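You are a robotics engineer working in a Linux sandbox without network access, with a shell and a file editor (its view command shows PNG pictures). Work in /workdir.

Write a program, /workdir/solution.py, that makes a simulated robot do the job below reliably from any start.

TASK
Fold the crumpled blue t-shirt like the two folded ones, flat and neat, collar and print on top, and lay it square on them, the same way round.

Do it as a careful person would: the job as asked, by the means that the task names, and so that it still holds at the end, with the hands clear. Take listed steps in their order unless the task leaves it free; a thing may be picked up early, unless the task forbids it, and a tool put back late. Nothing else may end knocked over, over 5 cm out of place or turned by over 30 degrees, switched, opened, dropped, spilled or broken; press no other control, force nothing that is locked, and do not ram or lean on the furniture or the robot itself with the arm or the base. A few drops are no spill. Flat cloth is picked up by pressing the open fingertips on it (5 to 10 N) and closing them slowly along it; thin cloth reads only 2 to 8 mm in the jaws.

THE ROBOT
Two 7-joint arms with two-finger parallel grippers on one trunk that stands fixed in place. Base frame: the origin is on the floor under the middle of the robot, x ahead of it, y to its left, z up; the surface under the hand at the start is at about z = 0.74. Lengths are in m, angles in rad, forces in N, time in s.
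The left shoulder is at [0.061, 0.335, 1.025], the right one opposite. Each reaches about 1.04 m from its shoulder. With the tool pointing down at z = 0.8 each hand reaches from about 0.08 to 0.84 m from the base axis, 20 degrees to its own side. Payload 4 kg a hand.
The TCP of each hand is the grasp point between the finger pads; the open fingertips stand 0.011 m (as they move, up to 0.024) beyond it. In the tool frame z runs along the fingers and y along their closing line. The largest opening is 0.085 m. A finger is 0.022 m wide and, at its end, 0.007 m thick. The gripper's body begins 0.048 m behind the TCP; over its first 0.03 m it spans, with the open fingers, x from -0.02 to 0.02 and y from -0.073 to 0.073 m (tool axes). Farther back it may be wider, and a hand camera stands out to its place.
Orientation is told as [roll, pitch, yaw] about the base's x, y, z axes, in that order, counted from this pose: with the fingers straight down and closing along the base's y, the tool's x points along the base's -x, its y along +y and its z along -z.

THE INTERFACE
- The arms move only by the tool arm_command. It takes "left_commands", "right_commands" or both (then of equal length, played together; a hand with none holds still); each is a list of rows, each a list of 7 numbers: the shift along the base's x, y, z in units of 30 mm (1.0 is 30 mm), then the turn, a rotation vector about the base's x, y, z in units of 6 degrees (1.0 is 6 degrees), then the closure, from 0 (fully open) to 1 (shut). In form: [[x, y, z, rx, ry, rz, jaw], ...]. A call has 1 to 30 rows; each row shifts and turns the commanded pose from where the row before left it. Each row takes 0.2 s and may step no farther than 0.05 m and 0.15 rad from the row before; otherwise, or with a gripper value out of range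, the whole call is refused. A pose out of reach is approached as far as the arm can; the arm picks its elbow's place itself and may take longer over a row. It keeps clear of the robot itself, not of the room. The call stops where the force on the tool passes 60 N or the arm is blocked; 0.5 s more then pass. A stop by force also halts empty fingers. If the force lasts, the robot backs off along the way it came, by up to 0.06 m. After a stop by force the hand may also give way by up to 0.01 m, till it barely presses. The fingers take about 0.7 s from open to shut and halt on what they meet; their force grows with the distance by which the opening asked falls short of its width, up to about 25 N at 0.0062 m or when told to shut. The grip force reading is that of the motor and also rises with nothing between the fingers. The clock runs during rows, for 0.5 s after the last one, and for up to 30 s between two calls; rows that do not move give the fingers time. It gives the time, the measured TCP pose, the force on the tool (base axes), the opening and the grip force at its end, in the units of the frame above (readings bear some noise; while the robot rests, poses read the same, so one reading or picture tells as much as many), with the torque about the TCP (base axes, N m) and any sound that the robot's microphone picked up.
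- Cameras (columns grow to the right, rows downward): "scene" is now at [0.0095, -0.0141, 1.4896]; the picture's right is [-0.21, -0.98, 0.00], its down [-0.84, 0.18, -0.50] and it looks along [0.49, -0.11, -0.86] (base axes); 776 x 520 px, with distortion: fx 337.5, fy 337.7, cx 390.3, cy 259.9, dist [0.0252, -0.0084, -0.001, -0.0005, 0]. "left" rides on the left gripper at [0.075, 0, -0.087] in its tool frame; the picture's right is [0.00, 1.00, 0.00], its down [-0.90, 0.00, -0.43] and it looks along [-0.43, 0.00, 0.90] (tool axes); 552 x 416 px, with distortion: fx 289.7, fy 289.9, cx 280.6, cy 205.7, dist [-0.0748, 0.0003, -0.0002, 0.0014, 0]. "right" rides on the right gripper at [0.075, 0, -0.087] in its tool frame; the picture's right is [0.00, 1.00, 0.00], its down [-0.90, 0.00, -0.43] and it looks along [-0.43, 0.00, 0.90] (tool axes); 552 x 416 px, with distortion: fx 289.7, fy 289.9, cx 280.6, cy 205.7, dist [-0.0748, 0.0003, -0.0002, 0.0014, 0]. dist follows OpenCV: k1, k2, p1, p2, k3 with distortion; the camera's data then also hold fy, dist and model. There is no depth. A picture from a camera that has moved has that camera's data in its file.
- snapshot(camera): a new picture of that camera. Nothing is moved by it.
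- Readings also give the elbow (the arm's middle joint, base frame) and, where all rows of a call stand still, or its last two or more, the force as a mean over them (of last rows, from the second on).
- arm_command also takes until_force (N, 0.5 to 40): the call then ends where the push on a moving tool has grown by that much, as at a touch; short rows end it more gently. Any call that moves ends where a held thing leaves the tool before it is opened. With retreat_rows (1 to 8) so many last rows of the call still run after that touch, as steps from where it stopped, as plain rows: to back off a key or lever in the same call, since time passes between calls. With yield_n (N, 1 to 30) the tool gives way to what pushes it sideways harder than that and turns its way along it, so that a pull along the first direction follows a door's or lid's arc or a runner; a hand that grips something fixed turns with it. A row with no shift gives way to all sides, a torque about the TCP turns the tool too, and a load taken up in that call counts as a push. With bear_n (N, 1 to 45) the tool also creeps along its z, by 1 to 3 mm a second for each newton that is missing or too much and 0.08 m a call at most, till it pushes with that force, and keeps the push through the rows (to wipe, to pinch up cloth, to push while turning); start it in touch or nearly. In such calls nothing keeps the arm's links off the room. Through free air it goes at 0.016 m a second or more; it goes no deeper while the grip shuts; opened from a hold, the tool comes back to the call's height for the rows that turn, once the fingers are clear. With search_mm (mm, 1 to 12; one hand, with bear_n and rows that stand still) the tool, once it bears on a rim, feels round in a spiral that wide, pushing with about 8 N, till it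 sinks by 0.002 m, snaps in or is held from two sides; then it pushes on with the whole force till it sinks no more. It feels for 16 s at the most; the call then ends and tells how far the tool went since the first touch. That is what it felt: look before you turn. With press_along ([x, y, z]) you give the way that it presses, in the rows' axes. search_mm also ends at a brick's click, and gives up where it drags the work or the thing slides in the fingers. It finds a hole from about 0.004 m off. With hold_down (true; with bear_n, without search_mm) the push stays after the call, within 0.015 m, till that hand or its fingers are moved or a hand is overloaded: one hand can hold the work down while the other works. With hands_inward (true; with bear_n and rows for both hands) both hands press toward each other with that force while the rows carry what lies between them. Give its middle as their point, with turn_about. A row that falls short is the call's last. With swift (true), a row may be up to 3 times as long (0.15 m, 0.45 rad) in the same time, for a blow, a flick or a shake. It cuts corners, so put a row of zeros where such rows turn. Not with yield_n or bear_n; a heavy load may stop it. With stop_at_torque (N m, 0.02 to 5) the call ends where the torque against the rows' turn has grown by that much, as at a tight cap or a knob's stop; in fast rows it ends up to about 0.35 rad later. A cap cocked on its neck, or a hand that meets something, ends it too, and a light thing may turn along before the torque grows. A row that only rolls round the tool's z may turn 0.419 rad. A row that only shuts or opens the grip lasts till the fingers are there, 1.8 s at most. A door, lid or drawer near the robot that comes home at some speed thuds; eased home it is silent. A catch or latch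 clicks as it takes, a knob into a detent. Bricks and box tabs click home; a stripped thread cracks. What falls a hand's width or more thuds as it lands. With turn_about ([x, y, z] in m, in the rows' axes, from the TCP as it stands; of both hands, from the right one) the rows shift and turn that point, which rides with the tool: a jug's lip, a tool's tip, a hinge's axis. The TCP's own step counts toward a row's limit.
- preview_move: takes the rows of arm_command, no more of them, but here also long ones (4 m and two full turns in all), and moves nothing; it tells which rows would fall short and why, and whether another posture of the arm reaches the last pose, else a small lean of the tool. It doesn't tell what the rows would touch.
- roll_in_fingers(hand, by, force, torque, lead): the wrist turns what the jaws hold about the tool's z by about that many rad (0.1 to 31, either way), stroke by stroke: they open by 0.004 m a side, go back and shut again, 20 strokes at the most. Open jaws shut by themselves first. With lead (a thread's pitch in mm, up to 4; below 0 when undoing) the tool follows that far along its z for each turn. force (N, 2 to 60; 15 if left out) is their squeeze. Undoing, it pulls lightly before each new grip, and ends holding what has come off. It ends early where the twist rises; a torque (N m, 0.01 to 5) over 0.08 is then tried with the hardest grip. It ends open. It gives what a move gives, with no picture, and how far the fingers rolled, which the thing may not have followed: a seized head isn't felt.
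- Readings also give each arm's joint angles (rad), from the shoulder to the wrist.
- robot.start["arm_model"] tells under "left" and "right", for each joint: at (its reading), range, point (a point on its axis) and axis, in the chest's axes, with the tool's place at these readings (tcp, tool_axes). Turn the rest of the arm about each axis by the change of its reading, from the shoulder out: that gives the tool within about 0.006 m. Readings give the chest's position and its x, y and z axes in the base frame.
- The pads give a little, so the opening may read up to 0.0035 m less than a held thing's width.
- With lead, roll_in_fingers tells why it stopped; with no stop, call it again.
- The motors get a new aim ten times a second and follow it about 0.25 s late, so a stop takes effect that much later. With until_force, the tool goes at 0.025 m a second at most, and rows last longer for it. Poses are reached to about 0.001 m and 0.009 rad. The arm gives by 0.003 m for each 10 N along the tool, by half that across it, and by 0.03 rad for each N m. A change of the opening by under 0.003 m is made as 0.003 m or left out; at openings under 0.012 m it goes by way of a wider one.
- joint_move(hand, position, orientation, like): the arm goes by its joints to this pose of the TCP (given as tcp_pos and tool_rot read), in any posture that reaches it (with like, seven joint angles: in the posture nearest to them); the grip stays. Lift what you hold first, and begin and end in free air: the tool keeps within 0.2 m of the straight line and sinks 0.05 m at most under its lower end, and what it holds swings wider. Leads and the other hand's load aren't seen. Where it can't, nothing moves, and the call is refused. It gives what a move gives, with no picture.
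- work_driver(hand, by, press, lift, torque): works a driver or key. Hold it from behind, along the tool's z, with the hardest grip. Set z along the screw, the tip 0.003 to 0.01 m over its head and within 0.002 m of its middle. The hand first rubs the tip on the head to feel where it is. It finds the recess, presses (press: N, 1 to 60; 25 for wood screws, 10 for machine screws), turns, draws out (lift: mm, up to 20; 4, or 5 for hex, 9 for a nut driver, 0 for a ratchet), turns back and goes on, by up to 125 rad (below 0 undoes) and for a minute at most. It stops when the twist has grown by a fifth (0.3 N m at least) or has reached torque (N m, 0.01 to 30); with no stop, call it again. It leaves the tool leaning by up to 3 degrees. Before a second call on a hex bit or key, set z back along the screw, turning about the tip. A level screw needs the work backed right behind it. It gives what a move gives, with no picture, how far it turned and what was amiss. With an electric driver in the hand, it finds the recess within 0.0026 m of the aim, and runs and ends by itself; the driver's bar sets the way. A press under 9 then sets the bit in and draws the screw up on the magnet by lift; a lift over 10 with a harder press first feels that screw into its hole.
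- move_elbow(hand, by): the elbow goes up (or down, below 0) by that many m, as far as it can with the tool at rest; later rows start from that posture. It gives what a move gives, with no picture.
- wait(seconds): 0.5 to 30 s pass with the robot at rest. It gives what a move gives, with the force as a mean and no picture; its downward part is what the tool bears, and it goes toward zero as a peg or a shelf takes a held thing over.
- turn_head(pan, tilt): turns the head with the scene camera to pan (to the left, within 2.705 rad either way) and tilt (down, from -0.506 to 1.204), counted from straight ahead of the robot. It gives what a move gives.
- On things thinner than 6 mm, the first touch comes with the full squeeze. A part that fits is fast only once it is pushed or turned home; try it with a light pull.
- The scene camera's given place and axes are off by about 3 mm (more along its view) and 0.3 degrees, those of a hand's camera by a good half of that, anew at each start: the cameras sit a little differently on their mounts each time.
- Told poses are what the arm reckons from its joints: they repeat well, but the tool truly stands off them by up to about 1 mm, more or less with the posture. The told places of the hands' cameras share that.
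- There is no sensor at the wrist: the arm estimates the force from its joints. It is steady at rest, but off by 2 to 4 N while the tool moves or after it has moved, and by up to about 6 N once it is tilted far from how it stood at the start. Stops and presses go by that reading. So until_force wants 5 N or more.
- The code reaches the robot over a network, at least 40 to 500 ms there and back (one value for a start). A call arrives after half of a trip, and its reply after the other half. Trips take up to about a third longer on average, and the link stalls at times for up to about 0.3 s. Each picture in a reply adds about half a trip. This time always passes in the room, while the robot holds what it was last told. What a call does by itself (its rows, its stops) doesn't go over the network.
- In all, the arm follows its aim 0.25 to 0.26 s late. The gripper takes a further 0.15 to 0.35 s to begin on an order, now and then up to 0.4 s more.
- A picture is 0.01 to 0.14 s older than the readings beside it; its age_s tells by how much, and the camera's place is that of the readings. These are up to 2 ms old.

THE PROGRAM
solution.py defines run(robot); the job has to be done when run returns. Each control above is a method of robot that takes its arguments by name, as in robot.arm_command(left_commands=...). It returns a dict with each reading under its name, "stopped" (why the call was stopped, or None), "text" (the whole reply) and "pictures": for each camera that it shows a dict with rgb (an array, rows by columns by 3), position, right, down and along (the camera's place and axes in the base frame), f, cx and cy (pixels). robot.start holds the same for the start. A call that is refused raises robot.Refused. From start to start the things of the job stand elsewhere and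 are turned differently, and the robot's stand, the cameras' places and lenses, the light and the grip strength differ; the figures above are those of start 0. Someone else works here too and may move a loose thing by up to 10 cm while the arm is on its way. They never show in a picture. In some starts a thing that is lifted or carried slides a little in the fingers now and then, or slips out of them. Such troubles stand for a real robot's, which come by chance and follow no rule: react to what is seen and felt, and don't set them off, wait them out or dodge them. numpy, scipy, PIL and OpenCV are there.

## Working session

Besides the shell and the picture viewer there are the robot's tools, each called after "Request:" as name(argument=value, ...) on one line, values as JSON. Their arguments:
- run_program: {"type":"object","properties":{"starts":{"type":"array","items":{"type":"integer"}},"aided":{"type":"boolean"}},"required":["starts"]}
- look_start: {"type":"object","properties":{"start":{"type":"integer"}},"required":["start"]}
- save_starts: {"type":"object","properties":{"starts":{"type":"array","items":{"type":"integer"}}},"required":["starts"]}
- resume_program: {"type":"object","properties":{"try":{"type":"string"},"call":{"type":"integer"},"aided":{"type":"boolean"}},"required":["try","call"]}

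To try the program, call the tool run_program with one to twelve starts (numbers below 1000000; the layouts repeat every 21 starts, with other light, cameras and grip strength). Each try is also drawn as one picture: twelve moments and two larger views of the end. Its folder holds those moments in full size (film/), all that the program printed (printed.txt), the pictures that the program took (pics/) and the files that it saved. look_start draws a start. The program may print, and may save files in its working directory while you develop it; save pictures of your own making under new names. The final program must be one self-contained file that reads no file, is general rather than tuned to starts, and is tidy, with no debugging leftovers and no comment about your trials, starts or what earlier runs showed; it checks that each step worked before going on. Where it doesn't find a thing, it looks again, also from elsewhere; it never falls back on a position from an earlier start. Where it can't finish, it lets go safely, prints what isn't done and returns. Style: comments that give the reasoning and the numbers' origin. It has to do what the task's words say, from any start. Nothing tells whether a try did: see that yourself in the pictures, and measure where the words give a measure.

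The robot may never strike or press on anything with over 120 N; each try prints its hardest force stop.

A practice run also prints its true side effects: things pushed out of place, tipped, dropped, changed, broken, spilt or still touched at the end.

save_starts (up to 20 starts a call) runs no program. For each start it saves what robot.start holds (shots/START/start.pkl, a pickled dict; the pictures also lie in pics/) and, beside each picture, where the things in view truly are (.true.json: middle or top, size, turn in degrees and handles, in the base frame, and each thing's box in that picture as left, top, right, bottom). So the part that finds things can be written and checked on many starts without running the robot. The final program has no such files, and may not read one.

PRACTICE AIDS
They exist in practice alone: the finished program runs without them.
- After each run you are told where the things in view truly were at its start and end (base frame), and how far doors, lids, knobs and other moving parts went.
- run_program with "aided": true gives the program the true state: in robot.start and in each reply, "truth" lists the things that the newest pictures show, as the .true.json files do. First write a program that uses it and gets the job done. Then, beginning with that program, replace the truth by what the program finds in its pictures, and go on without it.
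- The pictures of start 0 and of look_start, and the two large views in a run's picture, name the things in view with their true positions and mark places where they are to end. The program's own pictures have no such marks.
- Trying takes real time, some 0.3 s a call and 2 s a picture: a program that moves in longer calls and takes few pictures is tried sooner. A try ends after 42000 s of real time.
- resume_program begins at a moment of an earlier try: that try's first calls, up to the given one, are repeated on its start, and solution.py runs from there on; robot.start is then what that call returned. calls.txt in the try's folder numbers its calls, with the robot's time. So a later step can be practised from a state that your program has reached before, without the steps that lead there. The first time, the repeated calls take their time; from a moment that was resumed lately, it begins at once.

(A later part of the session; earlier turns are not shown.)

```bash
cd /workdir; ls runs; ls runs/007_start0 runs/007_start0/pics; grep -v '^\s*$' runs/007_start0/printed.txt | cut -c1-260
```

```text
002_start0
003_start0
003_start2
003_start3
003_start5
004_start0
004_start4
005_start0
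005_start1
005_start10
005_start11
005_start2
005_start3
005_start4
005_start5
005_start6
005_start7
005_start8
005_start9
006_start1
006_start2
006_start4
006_start5
007_start0
007_start10
007_start4
007_start5
runs/007_start0:
calls.txt
film
film.png
pics
printed.txt
solution.py

runs/007_start0/pics:
000_left.json
000_left.png
000_right.json
000_right.png
000_scene.json
000_scene.png
006_scene.json
006_scene.png
010_scene.json
010_scene.png
017_scene.json
017_scene.png
019_scene.json
019_scene.png
024_scene.json
024_scene.png
028_scene.json
028_scene.png
034_scene.json
034_scene.png
036_right.json
036_right.png
042_scene.json
042_scene.png
044_right.json
044_right.png
045_scene.json
045_scene.png
#1 [13s t=6.5] joint_move swing_to<survey  
     l [0.45  0.096 1.01 ] face 3.14 z 0.00,0.00 F [0.3, -0.3, 0.0] o 0.085 0.1 elb [0.22 0.3  1.41]
     r [ 0.4  -0.45  1.1 ] face -0.00 z 0.25,-0.00 F [1.9, 2.3, -0.4] o 0.085 0.0 elb [ 0.03 -0.32  1.45]
#2 [30s t=15.6] joint_move swing_to<survey  
     l [0.42  0.221 1.12 ] face -0.00 z 0.25,0.00 F [-0.2, 0.5, 0.5] o 0.085 0.1 elb [0.05 0.34 1.45]
     r [ 0.4  -0.45  1.1 ] face 0.00 z 0.25,-0.00 F [-1.7, 1.6, 1.6] o 0.085 0.1 elb [ 0.03 -0.32  1.45]
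#3 [33s t=17.1] turn_head survey  
#4 [35s t=None] snapshot snapshot<survey  
     T [[0.338, -0.109, 0.742], [0.399, -0.144, 0.767], [0.397, -0.037, 0.741], [0.37, -0.192, 0.741]] [0.487, -0.061, 0.741] 0.21 0.813
pile [0.435 0.211] -0.8692470473234616 front 0.18599999999999905
#5 [196s t=26.9] arm_command play<pinch<take_ends 13 
     r [ 0.503 -0.055  0.743] face 0.07 z 0.00,0.01 F [0.9, 1.7, 10.5] o 0.0043 4.9 elb [ 0.37 -0.24  1.3 ]
#6 [287s t=31.8] arm_command play<take_ends<unfold 16 
     r [ 0.451 -0.409  0.9  ] face 0.00 z -0.00,0.01 F [1.2, -0.3, 1.5] o 0.002 25.0 elb [ 0.2  -0.4   1.42]
#7 [294s t=None] snapshot snapshot<look<take_ends<unfold  
     T [[0.417, -0.002, 0.742], [0.406, -0.101, 0.742], [0.402, -0.323, 0.759], [0.474, -0.257, 0.741]] [0.478, -0.405, 0.857] 0.31 0.908
#8 [469s t=40.5] arm_command play<pinch<take_ends 12 
     l [ 0.428 -0.009  0.743] face -0.05 z -0.00,-0.01 F [-0.7, -0.7, 6.6] o 0.0027 5.8 elb [0.3  0.15 1.32]
#9 [520s t=43.6] arm_command play<stretch_and_lay<unfold 7 
     l [0.36  0.022 1.159] face -0.11 z 0.08,-0.00 F [-0.5, -0.5, -0.1] o 0.0027 5.8 elb [0.14 0.26 1.43]
     r [ 0.36  -0.423  1.159] face -0.06 z 0.00,0.00 F [0.6, 0.6, 0.8] o 0.002 24.7 elb [ 0.06 -0.34  1.45]
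#10 [560s t=45.9] arm_command stretch_and_lay<unfold 5 stopped in row 4 (right hand): the force on the tool changed by as much as was asked; the commanded pose now lies on the row's line, as far along as the tool got
     l [0.359 0.049 1.16 ] face -0.11 z 0.02,-0.00 F [0.8, -1.6, -0.1] o 0.0027 6.1 elb [0.14 0.27 1.43]
     r [ 0.36  -0.45   1.159] face -0.06 z 0.00,0.00 F [1.4, 2.4, -0.8] o 0.002 24.9 elb [ 0.07 -0.34  1.44]
span 0.4838741145470939
#11 [607s t=48.9] arm_command play<stretch_and_lay<unfold 10 
     l [0.697 0.042 0.781] face -0.11 z 0.08,0.00 F [0.4, -1.4, 0.2] o 0.0027 5.5 elb [0.41 0.18 1.21]
     r [ 0.698 -0.442  0.78 ] face -0.06 z -0.00,-0.00 F [0.2, 1.0, 2.2] o 0.002 24.9 elb [ 0.41 -0.42  1.24]
#12 [613s t=None] snapshot snapshot<look<unfold  
     T [[0.69, 0.042, 0.769], [0.483, -0.107, 0.751], [0.523, -0.375, 0.755], [0.546, -0.22, 0.741]] [0.706, -0.419, 0.75] 0.54 0.79
#13 [648s t=51.9] arm_command play<take_side<unfold 4 
     l [0.696 0.042 0.865] face -0.11 z 0.09,-0.00 F [-0.2, 0.0, -1.2] o 0.0402 0.0 elb [0.39 0.18 1.24]
     r [ 0.696 -0.442  0.865] face -0.06 z -0.00,-0.00 F [0.8, 1.5, -0.9] o 0.0402 0.1 elb [ 0.39 -0.42  1.27]
#14 [650s t=None] snapshot snapshot<look<take_side<unfold  
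     T [[0.716, 0.015, 0.747], [0.488, -0.112, 0.751], [0.52, -0.376, 0.755], [0.545, -0.23, 0.741]] [0.701, -0.427, 0.742] 0.57 0.775
#15 [773s t=60.8] arm_command play<pinch<pinch_corners 11 
     l [ 0.492 -0.126  0.742] face -0.32 z 0.01,-0.01 F [-0.6, 1.9, 4.0] o 0.0035 7.9 elb [0.32 0.08 1.24]
     r [ 0.525 -0.367  0.742] face 0.43 z 0.01,-0.01 F [1.7, -0.7, 6.9] o 0.0043 8.0 elb [ 0.34 -0.4   1.33]
#16 [897s t=67.7] arm_command play<lay_by_side<unfold 28 
     l [ 0.729 -0.017  0.76 ] face -0.16 z 0.16,-0.16 F [1.1, -0.7, 0.1] o 0.0035 8.3 elb [0.41 0.18 1.19]
     r [ 0.821 -0.319  0.76 ] face 0.58 z 0.23,-0.01 F [0.2, 2.3, 2.0] o 0.0039 7.5 elb [ 0.45 -0.37  1.18]
#17 [907s t=None] snapshot snapshot<look<unfold  
     T [[0.496, 0.031, 0.742], [0.726, -0.015, 0.767], [0.814, -0.325, 0.767], [0.403, -0.282, 0.746]] [0.638, -0.389, 0.742] 0.87 0.779
flat [0.645 0.03 ] -92.37642385670203 gaps [0.003 0.007 0.019] yellow 0 held [0.044 0.085 0.341 0.191] area 0.136176
#18 [986s t=71.7] arm_command play<fold_over<fold 10 
     l [ 0.74  -0.017  0.751] face -0.16 z 0.24,-0.08 F [0.0, 0.0, -0.2] o 0.0035 8.5 elb [0.4  0.15 1.19]
     r [ 0.621 -0.311  0.752] face 0.59 z -0.00,-0.00 F [1.6, 0.0, -0.5] o 0.0039 7.2 elb [ 0.39 -0.39  1.28]
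#19 [1025s t=75.6] arm_command play<fold_over<fold 7 
     l [0.422 0.22  1.119] face -0.00 z 0.25,0.00 F [0.2, -0.8, -0.3] o 0.0406 0.1 elb [0.05 0.34 1.44]
     r [ 0.4  -0.45  1.1 ] face -0.00 z 0.25,-0.00 F [0.8, 1.8, 1.7] o 0.0402 0.1 elb [ 0.03 -0.32  1.45]
#20 [1028s t=None] snapshot snapshot<look<fold  
     T [[0.496, 0.032, 0.742], [0.73, -0.017, 0.757], [0.612, -0.316, 0.751], [0.403, -0.282, 0.746]] [0.636, -0.391, 0.742] 0.77 0.776
first fold [0.123 0.111 0.112]
#21 [1160s t=84.4] arm_command play<pinch<pinch_corners 12 
     l [0.509 0.019 0.742] face -0.61 z 0.01,-0.01 F [-1.3, -0.4, 6.1] o 0.0043 5.0 elb [0.34 0.17 1.3 ]
     r [ 0.407 -0.27   0.742] face 0.29 z 0.01,-0.01 F [0.8, -0.4, 5.1] o 0.0035 24.4 elb [ 0.31 -0.34  1.36]
#22 [1246s t=88.7] arm_command play<fold_over<fold 12 
     l [0.611 0.017 0.754] face -0.61 z 0.00,-0.00 F [1.0, -0.9, 0.6] o 0.0043 5.2 elb [0.38 0.17 1.24]
     r [ 0.675 -0.284  0.754] face 0.29 z 0.00,-0.00 F [1.6, 3.0, 1.5] o 0.0035 25.2 elb [ 0.42 -0.37  1.25]
#23 [1286s t=92.7] arm_command play<fold_over<fold 6 
     l [0.422 0.221 1.12 ] face -0.00 z 0.25,-0.00 F [-0.1, -0.6, 0.3] o 0.0406 0.0 elb [0.05 0.34 1.44]
     r [ 0.399 -0.45   1.101] face -0.00 z 0.24,-0.00 F [0.5, -0.2, 2.4] o 0.041 0.1 elb [ 0.04 -0.31  1.45]
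#24 [1288s t=None] snapshot snapshot<look<fold  
     T [[0.605, 0.029, 0.762], [0.729, -0.015, 0.758], [0.607, -0.315, 0.749], [0.669, -0.293, 0.767]] [0.631, -0.39, 0.742] 0.47 0.784
second fold [ 0.123  0.111  0.11  -0.061 -0.059 -0.06 ] [0.006 0.097] 0.42751560328904475
#25 [1294s t=96.4] arm_command peek<fold 3 
     r [ 0.518 -0.172  1.071] face -0.01 z 0.42,-0.01 F [1.5, 3.4, 1.4] o 0.071 0.0 elb [ 0.13 -0.35  1.44]
#26 [1296s t=None] snapshot peek<fold  
     T [[0.605, 0.029, 0.762], [0.729, -0.015, 0.758], [0.607, -0.315, 0.749], [0.669, -0.293, 0.767]] [0.631, -0.39, 0.742] 0.47 0.784
#27 [1367s t=102.2] arm_command play<pinch<fold 12 
     l [ 0.606 -0.074  0.75 ] face -0.25 z 0.56,-0.14 F [1.9, 0.7, 6.8] o 0.0039 24.5 elb [0.25 0.05 1.27]
     r [0.752 0.007 0.747] face 0.16 z 0.29,0.04 F [2.3, 0.4, 4.8] o 0.0016 24.8 elb [ 0.44 -0.21  1.17]
#28 [1470s t=107.5] arm_command play<fold_over<fold 17 
     l [ 0.595 -0.268  0.765] face -0.28 z 0.24,-0.31 F [0.5, -0.4, 2.4] o 0.0039 24.6 elb [0.35 0.07 1.19]
     r [ 0.73  -0.368  0.766] face 0.16 z -0.00,-0.00 F [0.8, 0.9, 1.3] o 0.0016 24.8 elb [ 0.44 -0.44  1.18]
#29 [1518s t=111.5] arm_command play<fold_over<fold 8 
     l [0.421 0.221 1.12 ] face 0.00 z 0.25,-0.00 F [0.4, -1.5, 1.0] o 0.0402 0.2 elb [0.05 0.34 1.44]
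     r [ 0.399 -0.45   1.101] face 0.00 z 0.25,-0.00 F [1.0, 0.6, 1.2] o 0.0398 0.0 elb [ 0.05 -0.28  1.44]
#30 [1520s t=None] snapshot snapshot<look<fold  
     T [[0.64, -0.181, 0.782], [0.701, -0.371, 0.767], [0.614, -0.301, 0.749], [0.678, -0.282, 0.753]] [0.636, -0.377, 0.742] 0.23 0.808
half fold [ 0.126  0.108 -0.051 -0.058] [0.211 0.257] 0.41326039297396766
#31 [1525s t=114.5] arm_command peek<fold 2 
     r [ 0.512 -0.27   1.07 ] face -0.00 z 0.42,0.00 F [-0.1, 2.0, 1.7] o 0.071 0.2 elb [ 0.07 -0.2   1.42]
#32 [1526s t=None] snapshot peek<fold  
     T [[0.64, -0.181, 0.782], [0.701, -0.371, 0.767], [0.614, -0.301, 0.749], [0.678, -0.282, 0.753]] [0.636, -0.377, 0.742] 0.23 0.808
#33 [1528s t=None] snapshot snapshot<fold  
     T [[0.64, -0.181, 0.782], [0.701, -0.371, 0.767], [0.614, -0.301, 0.749], [0.678, -0.282, 0.753]] [0.636, -0.377, 0.742] 0.23 0.808
#34 [1539s t=121.6] arm_command play<pinch<fold 13 
     l [ 0.542 -0.076  0.913] face -0.07 z 0.43,-0.03 F [-0.8, -1.4, 0.7] o 0.0488 0.1 elb [0.33 0.22 1.33]
     r [ 0.697 -0.21   0.855] face -0.00 z 0.14,-0.01 F [1.4, 0.0, 1.6] o 0.055 0.0 elb [ 0.35 -0.16  1.28]
     !! left hand out of reach, approached as far as the arm can: row 4 (row 4: the arm would meet the other arm; short by 0.083 m and 0.052 rad)
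Not done: a move was cut short
#35 [1542s t=123.3] arm_command clear 14 
     l [ 0.536 -0.079  0.913] face -0.07 z 0.42,-0.04 F [0.5, 0.0, 0.1] o 0.0 19.9 elb [0.33 0.22 1.33]
     r [ 0.653 -0.23   0.855] face 0.00 z 0.11,-0.00 F [1.4, 1.1, 1.2] o 0.0 20.0 elb [ 0.33 -0.16  1.3 ]
     !! left hand out of reach, approached as far as the arm can: row 1 (row 1: the arm would meet the other arm; short by 0.041 m and 0.087 rad)
```

```bash
cd /workdir; cat dev/a_base.py dev/b_arms.py
```

```text
"""Folds the crumpled blue t-shirt and lays it on the pile of folded ones."""
import collections
import itertools

import cv2
import numpy as np
from scipy import ndimage as ndi
from scipy.spatial import cKDTree
from scipy.spatial.distance import cdist
from scipy.spatial.transform import Rotation

HANDS = ("left", "right")
TABLE = 0.74        # height of the table top, as given


# ---------------------------------------------------------------- plane geometry

def unit(v):
    return np.asarray(v, float) / np.linalg.norm(v)


def dist(a, b):
    return np.linalg.norm(np.asarray(a, float) - b, axis=-1)


def heading(v):
    return np.arctan2(v[1], v[0])


def toward(angle):
    return np.array([np.cos(angle), np.sin(angle)])


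def wrap(angle):
    return (angle + np.pi) % (2 * np.pi) - np.pi


def leftward(v):
    return np.array([-v[1], v[0]])


def above(xy, height):
    return np.array([xy[0], xy[1], TABLE + height])


def resample(line, step):
    """Points at equal steps along a polyline."""
    line = np.asarray(line, float)
    run = np.r_[0, np.cumsum(dist(line[1:], line[:-1]))]
    at = np.arange(0, run[-1], step)
    return np.stack([np.interp(at, run, line[:, 0]), np.interp(at, run, line[:, 1])], 1)


def other(hand):
    return HANDS[1 - HANDS.index(hand)]


# ---------------------------------------------------------------- the arms

SHOULDER_AT = {"left": np.array([0.061, 0.335, 1.025]), "right": np.array([0.061, -0.335, 1.025])}
UPPER_ARM, FOREARM = 0.421, 0.314       # link lengths, from robot.start["arm_model"]
TIP = 0.024                             # the shut fingertips stand this far beyond the TCP
WRIST = 0.3095 + TIP                    # from the fingertips to the wrist's centre
JAWS = 0.085                            # largest opening
TOOL_DOWN = Rotation.from_matrix(np.diag([-1.0, 1.0, -1.0]))
# Balls that cover a hand: distance behind the fingertips, offset to the camera's side, radius.
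HAND_BALLS = np.array([(0.03, 0, 0.02), (0.09, 0, 0.045), (0.16, 0, 0.045), (0.24, 0, 0.05),
                       (WRIST, 0, 0.055), (0.111, 0.075, 0.025), (0.19, 0.055, 0.04)])
BALL_RADII = np.r_[HAND_BALLS[:, 2], 0.05, 0.05, 0.06]


def tool_rotation(stance):
    """The tool's rotation for a stance [lean x, lean y, facing], or for an array of them.

    The hand starts upright, its camera toward the heading "facing" and its fingers closing across
    that; the fingers then swing toward the lean vector by its length in rad. With the lean along
    the facing both fingertips stay level, so such a hand can pinch on the table.
    """
    x, y, facing = np.moveaxis(np.asarray(stance, float), -1, 0)
    return (Rotation.from_rotvec(np.stack([y, -x, 0 * x], -1))
            * Rotation.from_rotvec(np.stack([0 * x, 0 * x, facing + np.pi], -1)) * TOOL_DOWN)


def postures(hand, tip, stances):
    """For an array of stances: the balls that cover the arm (elbow up), and how strained it is."""
    axes = tool_rotation(stances).as_matrix()
    x, z = axes[:, :, 0], axes[:, :, 2]
    balls = tip - HAND_BALLS[:, :1] * z[:, None] + HAND_BALLS[:, 1:2] * x[:, None]
    wrist = tip - WRIST * z
    length = dist(wrist, SHOULDER_AT[hand])[:, None]
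    line = (wrist - SHOULDER_AT[hand]) / length
    up = np.array([0, 0, 1.0]) - line * line[:, 2:]
    foot = (UPPER_ARM ** 2 - FOREARM ** 2 + length ** 2) / (2 * length)
    rise = np.sqrt(np.maximum(UPPER_ARM ** 2 - foot ** 2, 0))
    elbow = SHOULDER_AT[hand] + foot * line + rise * up / dist(up, 0)[:, None]
    forearm = wrist[:, None] + np.array([0.33, 0.67, 1.0])[:, None] * (elbow - wrist)[:, None]
    bend = np.arccos(np.clip(np.sum((wrist - elbow) * z, -1) / dist(wrist, elbow), -1, 1))
    # The arm is straight at 0.735 m and folded at 0.24 m, and its wrist bends by 2.04 rad at most.
    # The left wrist also keeps off the wall that runs along the table's left edge.
    excess = ((length[:, 0] - 0.69) / 0.02, (0.32 - length[:, 0]) / 0.04, (bend - 1.75) / 0.1,
              (wrist[:, 1] - 0.35) / 0.01)
    return np.concatenate([balls, forearm], 1), sum(np.maximum(e, 0) ** 2 for e in excess)


def choose_stances(poses, tips, facings, level=False, lean=(0, 0)):
    """Stances for the hands in tips: within reach, clear of each other and little changed.

    A level hand leans along its facing, which then is only a wish; any other keeps the facing
    given and leans as it needs, by preference as in lean.
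    """
    options = {}
    for hand in HANDS:
        now = poses[hand]
        if hand not in tips:
            options[hand] = now[None, 3:6], postures(hand, now[:3], now[None, 3:6])[0], np.zeros(1)
            continue
        tip = np.asarray(tips[hand], float)
        if level:
            radial = heading(tip - SHOULDER_AT[hand])
            facing, size = (a.ravel() for a in np.meshgrid(radial + np.arange(-1.3, 1.31, 0.1),
                                                           np.arange(0, 1.2, 0.06)))
            stances = np.c_[(size * toward(facing)).T, facing]
            # The fingers are alike, so a facing half a turn off does as well.
            cost = 0.8 * np.sin(facing - facings[hand]) ** 2 + 0.1 * (facing - radial) ** 2 + size ** 2
        else:
            leans = np.mgrid[-0.48:1.45:0.08, -1.12:1.13:0.08].reshape(2, -1).T
            stances = np.c_[leans, np.full(len(leans), facings[hand])]
            cost = dist(leans, lean) ** 2 + 0.5 * dist(leans, now[3:5]) ** 2
        balls, strain = postures(hand, tip, stances)
        best = np.argsort(cost + strain)[:160]
        options[hand] = stances[best], balls[best], (cost + strain)[best]
    a, b = (options[hand][1].reshape(-1, 3) for hand in HANDS)
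    count = len(BALL_RADII)
    apart = cdist(a, b).reshape(-1, count, len(b) // count, count) - BALL_RADII[:, None, None] - BALL_RADII
    crowding = (np.maximum(0.055 - apart.min((1, 3)), 0) / 0.02) ** 2
    cost = options["left"][2][:, None] + options["right"][2] + crowding
    picks = np.unravel_index(np.argmin(cost), cost.shape)
    return {hand: options[hand][0][i] for hand, i in zip(HANDS, picks) if hand in tips}


class Arms:
    """Keeps each hand's commanded pose as [fingertips x, y, z, lean x, lean y, facing, opening].

    Moves are queued with to() and by() and then played in as few calls as possible by run().
    """

    def __init__(self, robot):
        self.robot, self.reading = robot, robot.start
        self.pose, self.rotation, self.queue, self.used = {}, {}, [], set()
        for hand in HANDS:
            self.sync(hand, self.opening(hand) if self.opening(hand) > 0.015 else 0.0)

    def opening(self, hand):
        return self.reading[hand + "_opening"]

    def measured(self, hand):
        rotation = Rotation.from_euler("xyz", self.reading[hand + "_tool_rot"]) * TOOL_DOWN
        return self.reading[hand + "_tcp_pos"] + rotation.apply([0, 0, TIP]), rotation

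    def sync(self, hand, opening):
        """Takes the measured pose as the commanded one, as the robot does after a stop."""
        tip, rotation = self.measured(hand)
        x, _, z = rotation.as_matrix().T
        lean = np.arccos(np.clip(-z[2], -1, 1)) * toward(heading(z))
        facing = heading(Rotation.from_rotvec([-lean[1], lean[0], 0]).apply(x))
        self.pose[hand], self.rotation[hand] = np.r_[tip, lean, facing, opening], rotation

    def last(self):
        return self.queue[-1] if self.queue else self.pose

    def tip(self, hand):
        return self.last()[hand][:3].copy()

    def to(self, tips, speed=0.3, rows=None, opening=None, stances=None, turn=0.0, lean=(0, 0)):
        """Queues a straight move of the fingertips, in which the hands' facings change by turn."""
        start = self.last()
        stances = stances or choose_stances(start, tips, {h: start[h][5] + turn for h in tips}, lean=lean)
        goals = {h: np.r_[tips[h], stances[h], start[h][6] if opening is None else opening] for h in tips}
        if rows is None:
            # A row takes 0.2 s; it may turn 0.15 rad, or more if the call is swift (over 0.25 m/s).
            angle = max(dist(goals[h][3:6], start[h][3:6]) for h in tips)
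            length = max(dist(goals[h][:3], start[h][:3]) for h in tips) + TIP * angle
            rows = int(np.ceil(max(length / (0.2 * speed), angle / max(0.14, 0.5 * speed), 1)))
        for part in np.arange(1, rows + 1) / rows:
            self.queue.append({h: start[h] + part * (goals.get(h, start[h]) - start[h]) for h in HANDS})
        self.used |= set(tips)

    def by(self, hands, shift, speed=0.3, rows=None, opening=None):
        """Queues the same shift for these hands, with their stances kept."""
        self.to({h: self.tip(h) + shift for h in hands}, speed, rows, opening,
                {h: self.last()[h][3:6] for h in hands})

    def run(self, **options):
        """Plays the queue. False if the robot stopped or fell short; the rest is then dropped."""
        queue, hands, self.queue, self.used = self.queue, self.used, [], set()
        for first in range(0, len(queue), 30):
            rows = {hand: [] for hand in hands}
            for poses in queue[first:first + 30]:
                for hand in hands:
                    pose, rotation = poses[hand], tool_rotation(poses[hand][3:6])
                    shift = (pose[:3] - rotation.apply([0, 0, TIP])
                             - self.pose[hand][:3] + self.rotation[hand].apply([0, 0, TIP]))
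                    turn = (rotation * self.rotation[hand].inv()).as_rotvec()
                    closure = np.clip(1 - pose[6] / JAWS, 0, 1)
                    rows[hand].append(np.r_[shift / 0.03, turn / np.radians(6), closure].round(6).tolist())
                    self.pose[hand], self.rotation[hand] = pose, rotation
            steps = np.vstack(list(rows.values()))
            swift = dist(steps[:, :3], 0).max() * 0.03 > 0.0495 or dist(steps[:, 3:6], 0).max() > 1.42
            self.reading = self.robot.arm_command(**{h + "_commands": r for h, r in rows.items()},
                                                  **(dict(options, swift=True) if swift else options))
            astray = [h for h in hands
                      if self.reading["stopped"] or dist(self.measured(h)[0], self.pose[h][:3]) > 0.015]
            for hand in astray:
                self.sync(hand, self.pose[hand][6])
            if astray:
                return False
        return True

    def swing_to(self, hand, tip, stance, joints):
        """Goes by the joints to a pose, in the posture nearest to these joint angles."""
        rotation = tool_rotation(stance)
        self.reading = self.robot.joint_move(
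            hand=hand, position=(tip - rotation.apply([0, 0, TIP])).tolist(),
            orientation=(rotation * TOOL_DOWN.inv()).as_euler("xyz").tolist(), like=joints)
        self.sync(hand, self.pose[hand][6])
```

```bash
cd /workdir; cat dev/c_see.py dev/d_shirt.py
```

```text
# ---------------------------------------------------------------- seeing

# Pictures are resampled into a view from above. A cell is about a pixel of the scene camera.
CELL, FAR_X, LEFT_Y = 0.002, 1.25, 0.52
GRID = np.stack(np.meshgrid(np.arange(FAR_X, 0.10, -CELL), np.arange(LEFT_Y, -0.56, -CELL), indexing="ij"), -1)


def project(picture, points):
    """Pixel columns and rows of points in the base frame, with OpenCV's lens distortion."""
    ray = points - np.asarray(picture["position"])
    depth = np.maximum(ray @ np.asarray(picture["along"]), 1e-3)
    x, y = ray @ np.asarray(picture["right"]) / depth, ray @ np.asarray(picture["down"]) / depth
    k1, k2, p1, p2, k3 = picture["dist"]
    r2 = x * x + y * y
    gain = 1 + r2 * (k1 + r2 * (k2 + r2 * k3))
    column = (x * gain + 2 * p1 * x * y + p2 * (r2 + 2 * x * x)) * picture["f"] + picture["cx"]
    row = (y * gain + p1 * (r2 + 2 * y * y) + 2 * p2 * x * y) * picture["fy"] + picture["cy"]
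    return np.where(r2 < 3, column, -1e4), np.where(r2 < 3, row, -1e4)


def top_view(picture, height):
    """The picture as seen from above, true to scale for what lies at this height over the table."""
    column, row = project(picture, np.dstack([GRID, np.full(GRID.shape[:2], TABLE + height)]))
    return cv2.remap(picture["rgb"], column.astype("f4"), row.astype("f4"), cv2.INTER_LINEAR)


def disc(radius):
    size = 2 * int(round(radius / CELL)) + 1
    return cv2.getStructuringElement(cv2.MORPH_ELLIPSE, (size, size))


def morph(mask, operation, radius):
    return cv2.morphologyEx(mask.astype("u1"), operation, disc(radius)) > 0


def cells(points):
    """Column and row in the top view."""
    points = np.asarray(points)
    return np.stack([LEFT_Y - points[..., 1], FAR_X - points[..., 0]], -1) / CELL


def region(polygon):
    mask = np.zeros(GRID.shape[:2], "u1")
    return cv2.fillPoly(mask, [np.round(cells(polygon) * 16).astype("i4")], 1, shift=4) > 0


class View:
    """Masks of the cloth and of its print in a top view."""

    def __init__(self, picture, height):
        self.rgb = top_view(picture, height)
        smooth = cv2.GaussianBlur(self.rgb.astype("f4"), (0, 0), 0.7) + 3
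        # Blue over red cancels light and shade; taking off the table's value cancels the colour cast.
        blueness = np.log(smooth[..., 2] / smooth[..., 0])
        near_cloth = morph(blueness > 0.5, cv2.MORPH_DILATE, 0.04) & ~morph(blueness > 0.2, cv2.MORPH_DILATE, 0.01)
        near_cloth &= self.rgb.any(-1)
        if near_cloth.any():
            blueness -= np.median(blueness[near_cloth])
        # The cloth is about 1.2 bluer than the table; a pixel half on each reads 0.45.
        self.blue = morph((blueness > 0.45) & (smooth[..., 2] > 1.08 * smooth[..., 1]), cv2.MORPH_OPEN, CELL)
        within = morph(self.blue, cv2.MORPH_CLOSE, 0.04)
        self.yellow = morph(self.blue, cv2.MORPH_DILATE, 0.02) & (blueness < -0.25) & (GRID[..., 1] > -0.47)
        whitish = morph(within & (blueness > 0.15), cv2.MORPH_OPEN, 2 * CELL)
        lettered = within & morph(self.yellow, cv2.MORPH_DILATE, 0.01)
        self.cloth = ndi.binary_fill_holes(morph(self.blue | self.yellow | lettered | whitish, cv2.MORPH_CLOSE, 2 * CELL))
        self.grey = smooth.mean(-1)
        self.red = smooth[..., 0]


def pieces(mask, least):
    """The connected parts of a mask with at least this area, the largest first."""
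    labels, _ = ndi.label(mask)
    sizes = np.bincount(labels.ravel())[1:] * CELL ** 2
    return [labels == i + 1 for i in np.argsort(-sizes) if sizes[i] >= least]


Corner = collections.namedtuple("Corner", "point inward angle index")


class Outline:
    """The outline of a mask, counter-clockwise, with its corners."""

    def __init__(self, mask):
        self.mask, self.points = mask, GRID[mask]
        self.centre, self.area = self.points.mean(0), mask.sum() * CELL ** 2
        contours = cv2.findContours(mask.astype("u1"), cv2.RETR_EXTERNAL, cv2.CHAIN_APPROX_NONE)[0]
        column, row = max(contours, key=len)[:, 0].T
        edge = ndi.gaussian_filter1d(GRID[row, column], 1.0, axis=0, mode="wrap")
        if cv2.contourArea(edge.astype("f4"), True) < 0:
            edge = edge[::-1]
        self.edge = resample(np.vstack([edge, edge[:1]]), CELL)
        self.tree = cKDTree(self.edge)

    def corners(self, arm=0.026, widest=2.4):
        """(point, inward direction, angle) wherever the outline is sharpest, over arms this long."""
        k = int(arm / CELL)
        back, ahead = (np.roll(self.edge, shift, 0) - self.edge for shift in (k, -k))
        angle = (heading(back.T) - heading(ahead.T)) % (2 * np.pi)
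        sharpest = (angle <= ndi.minimum_filter1d(angle, 2 * k - 1, mode="wrap")) & (angle < widest)
        return [Corner(self.edge[i], toward(heading(ahead[i]) + angle[i] / 2), angle[i], i)
                for i in np.nonzero(sharpest)[0]]

    def gap(self, points):
        return self.tree.query(points)[0]


def front_edge(picture, before):
    """The table's front edge: the first long step from bright to dark, coming from x = before."""
    grey = np.log(cv2.GaussianBlur(top_view(picture, 0).astype("f4").mean(2), (0, 0), 1) + 8)
    step = np.median((grey[:-4] - grey[4:])[:, np.abs(GRID[0, :, 1]) < 0.3], axis=1)
    x = GRID[2:-2, 0, 0]
    found = np.nonzero((x < before) & (step > 0.15))[0]
    return x[found[0] + np.argmax(step[found[0]:found[0] + 4])] if len(found) else None


# ---------------------------------------------------------------- the shirt and the pile

# The flat shirt's outline, measured in pictures: u from the hem to the collar, v from its middle line.
HEM, ARMPIT, CUFF, SLEEVE, SHOULDER, COLLAR, NAPE = np.array(
    [(0, 0.15), (0.24, 0.157), (0.232, 0.195), (0.312, 0.246), (0.382, 0.133), (0.43, 0.053), (0.416, 0)])
HALF_OUTLINE = np.array([(0, 0), HEM, ARMPIT, CUFF, SLEEVE, SHOULDER, (0.416, 0.066), COLLAR, NAPE])
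OUTLINE = np.vstack([resample(HALF_OUTLINE, 0.006), resample(HALF_OUTLINE[::-1] * [1, -1], 0.006)])
# A folded shirt of the pile, measured likewise. Its print is a wheel with a line of text below it.
FOLDED_LENGTH, FOLDED_WIDTH, PILE_HEIGHT = 0.225, 0.186, 0.041
WHEEL_RADIUS, WHEEL_BELOW_MIDDLE, TEXT_BELOW_WHEEL, TEXT_SIZE = 0.044, 0.034, 0.065, (0.024, 0.132)


class Frame:
    """Coordinates on the table: u along a heading, v to its left (or to its right, with side -1)."""

    def __init__(self, origin, angle, side=1):
        self.origin, self.angle, self.side = np.asarray(origin, float), angle, side
        self.axes = np.array([toward(angle), side * leftward(toward(angle))])

    def world(self, points):
        return self.origin + np.asarray(points) @ self.axes

    def local(self, points):
        return (np.asarray(points)[..., :2] - self.origin) @ self.axes.T

    def fitted(self, model, outline):
        """This frame, shifted and turned till the model's points lie on the outline."""
        frame = self
        for limit in np.linspace(0.04, 0.008, 25):
            points = frame.world(model)
            gap, index = outline.tree.query(points)
            weight = 1 / (1 + (gap / limit) ** 2)[:, None] ** 2
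            targets = outline.edge[index]
            start, end = ((weight * p).sum(0) / weight.sum() for p in (points, targets))
            spread = (weight * (points - start)).T @ (targets - end)
            turn = np.arctan2(spread[0, 1] - spread[1, 0], np.trace(spread))
            frame = Frame(Frame(end, turn).world(frame.origin - start), frame.angle + turn, frame.side)
        return frame


def rectangle(length, width, centre=(0, 0)):
    return centre + np.array([(-1, -1), (1, -1), (1, 1), (-1, 1)]) * [length / 2, width / 2]


def find_side(outline):
    """The hem corner and the sleeve tip of a side of the shirt that lies free, or None.

    From the one to the other the outline runs straight to the notch of the armpit and then round
    the cuff. These lengths and angles are compared with those of a side that lies loosely, each in
    units of how much it varies there. Of two good sides the one nearer to the robot is taken.
    """
    def depth(part, way):
        return way * (part - part[0]) @ leftward(unit(part[-1] - part[0]))

    sides = []
    for hem, sleeve in itertools.permutations(outline.corners(widest=2.3), 2):
        for way in (1, -1):
            steps = way * (sleeve.index - hem.index) % len(outline.edge)
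            if not 0.28 < steps * CELL < 0.46:
                continue
            path = outline.edge[(hem.index + way * np.arange(steps + 1)) % len(outline.edge)]
            notch = int(np.clip(np.argmax(depth(path, way)), 5, steps - 5))
            seen, usual, spread = np.array([
                (dist(hem.point, sleeve.point), 0.30, 0.025),
                (notch * CELL, 0.22, 0.025),                            # side seam
                (np.abs(depth(path[:notch], way)).max(), 0.004, 0.008),  # its bow
                (depth(path, way)[notch], 0.06, 0.015),                 # depth of the armpit
                ((steps - notch) * CELL, 0.128, 0.02),                  # round the cuff
                (-depth(path[notch:], way).min(), 0.018, 0.01),         # the cuff's corner
                (hem.angle, 1.8, 0.25),
                (sleeve.angle, 1.9, 0.25)]).T
            error = np.sum(((seen - usual) / spread) ** 2)
            if error < 16:      # twice the number of measures
                sides.append((error + 30 * path[:, 0].mean(), hem, sleeve))
    return min(sides, key=lambda side: side[0])[1:] if sides else None


def find_print(view, near=None):
    """The frame of a folded shirt that lies print up in this view, u toward its collar, or None."""
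    ground = cv2.medianBlur(np.clip(view.red, 1, 255).astype("u1"), 31)
    light = (np.clip(view.red / ground - 1, 0, 2) / 2 + ~view.blue) * view.cloth
    size = int(0.06 / CELL)
    off_rim = np.abs(CELL * np.hypot(*np.mgrid[-size:size + 1, -size:size + 1]) - WHEEL_RADIUS)
    rim, beside = off_rim < 0.003, np.abs(off_rim - 0.009) < 0.002
    score = cv2.filter2D(light.astype("f4"), -1, (rim / rim.sum() - beside / beside.sum()).astype("f4"))
    if near is not None:
        score[dist(GRID, near) > 0.15] = 0
    peak = (score > 0.9 * score.max()) & (dist(GRID, GRID.reshape(-1, 2)[score.argmax()]) < 0.01)
    if score.max() < 0.5:       # a whole rim scores over 1
        return None
    wheel = GRID[peak].mean(0)
    letters = GRID[view.yellow & (dist(GRID, wheel) < 0.11)]
    if len(letters) < 60:       # the whole line covers about 400 cells
        return None

    def on_line(angle):
        u, v = (2 * (Frame(wheel, angle).local(letters) + [TEXT_BELOW_WHEEL, 0]) / TEXT_SIZE).T
        return np.sum(np.exp(-u ** 2 - v ** 8))

    angle = max(heading(wheel - letters.mean(0)) + np.arange(-0.4, 0.4, 0.005), key=on_line)
    return Frame(wheel + WHEEL_BELOW_MIDDLE * toward(angle), angle)


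def seen_on_table(picture, points):
    """Where points in the air appear in a top view of the table."""
    eye, points = np.asarray(picture["position"]), np.asarray(points)
    return (eye + (points - eye) * (eye[2] - TABLE) / (eye[2] - points[..., 2:]))[..., :2]
```

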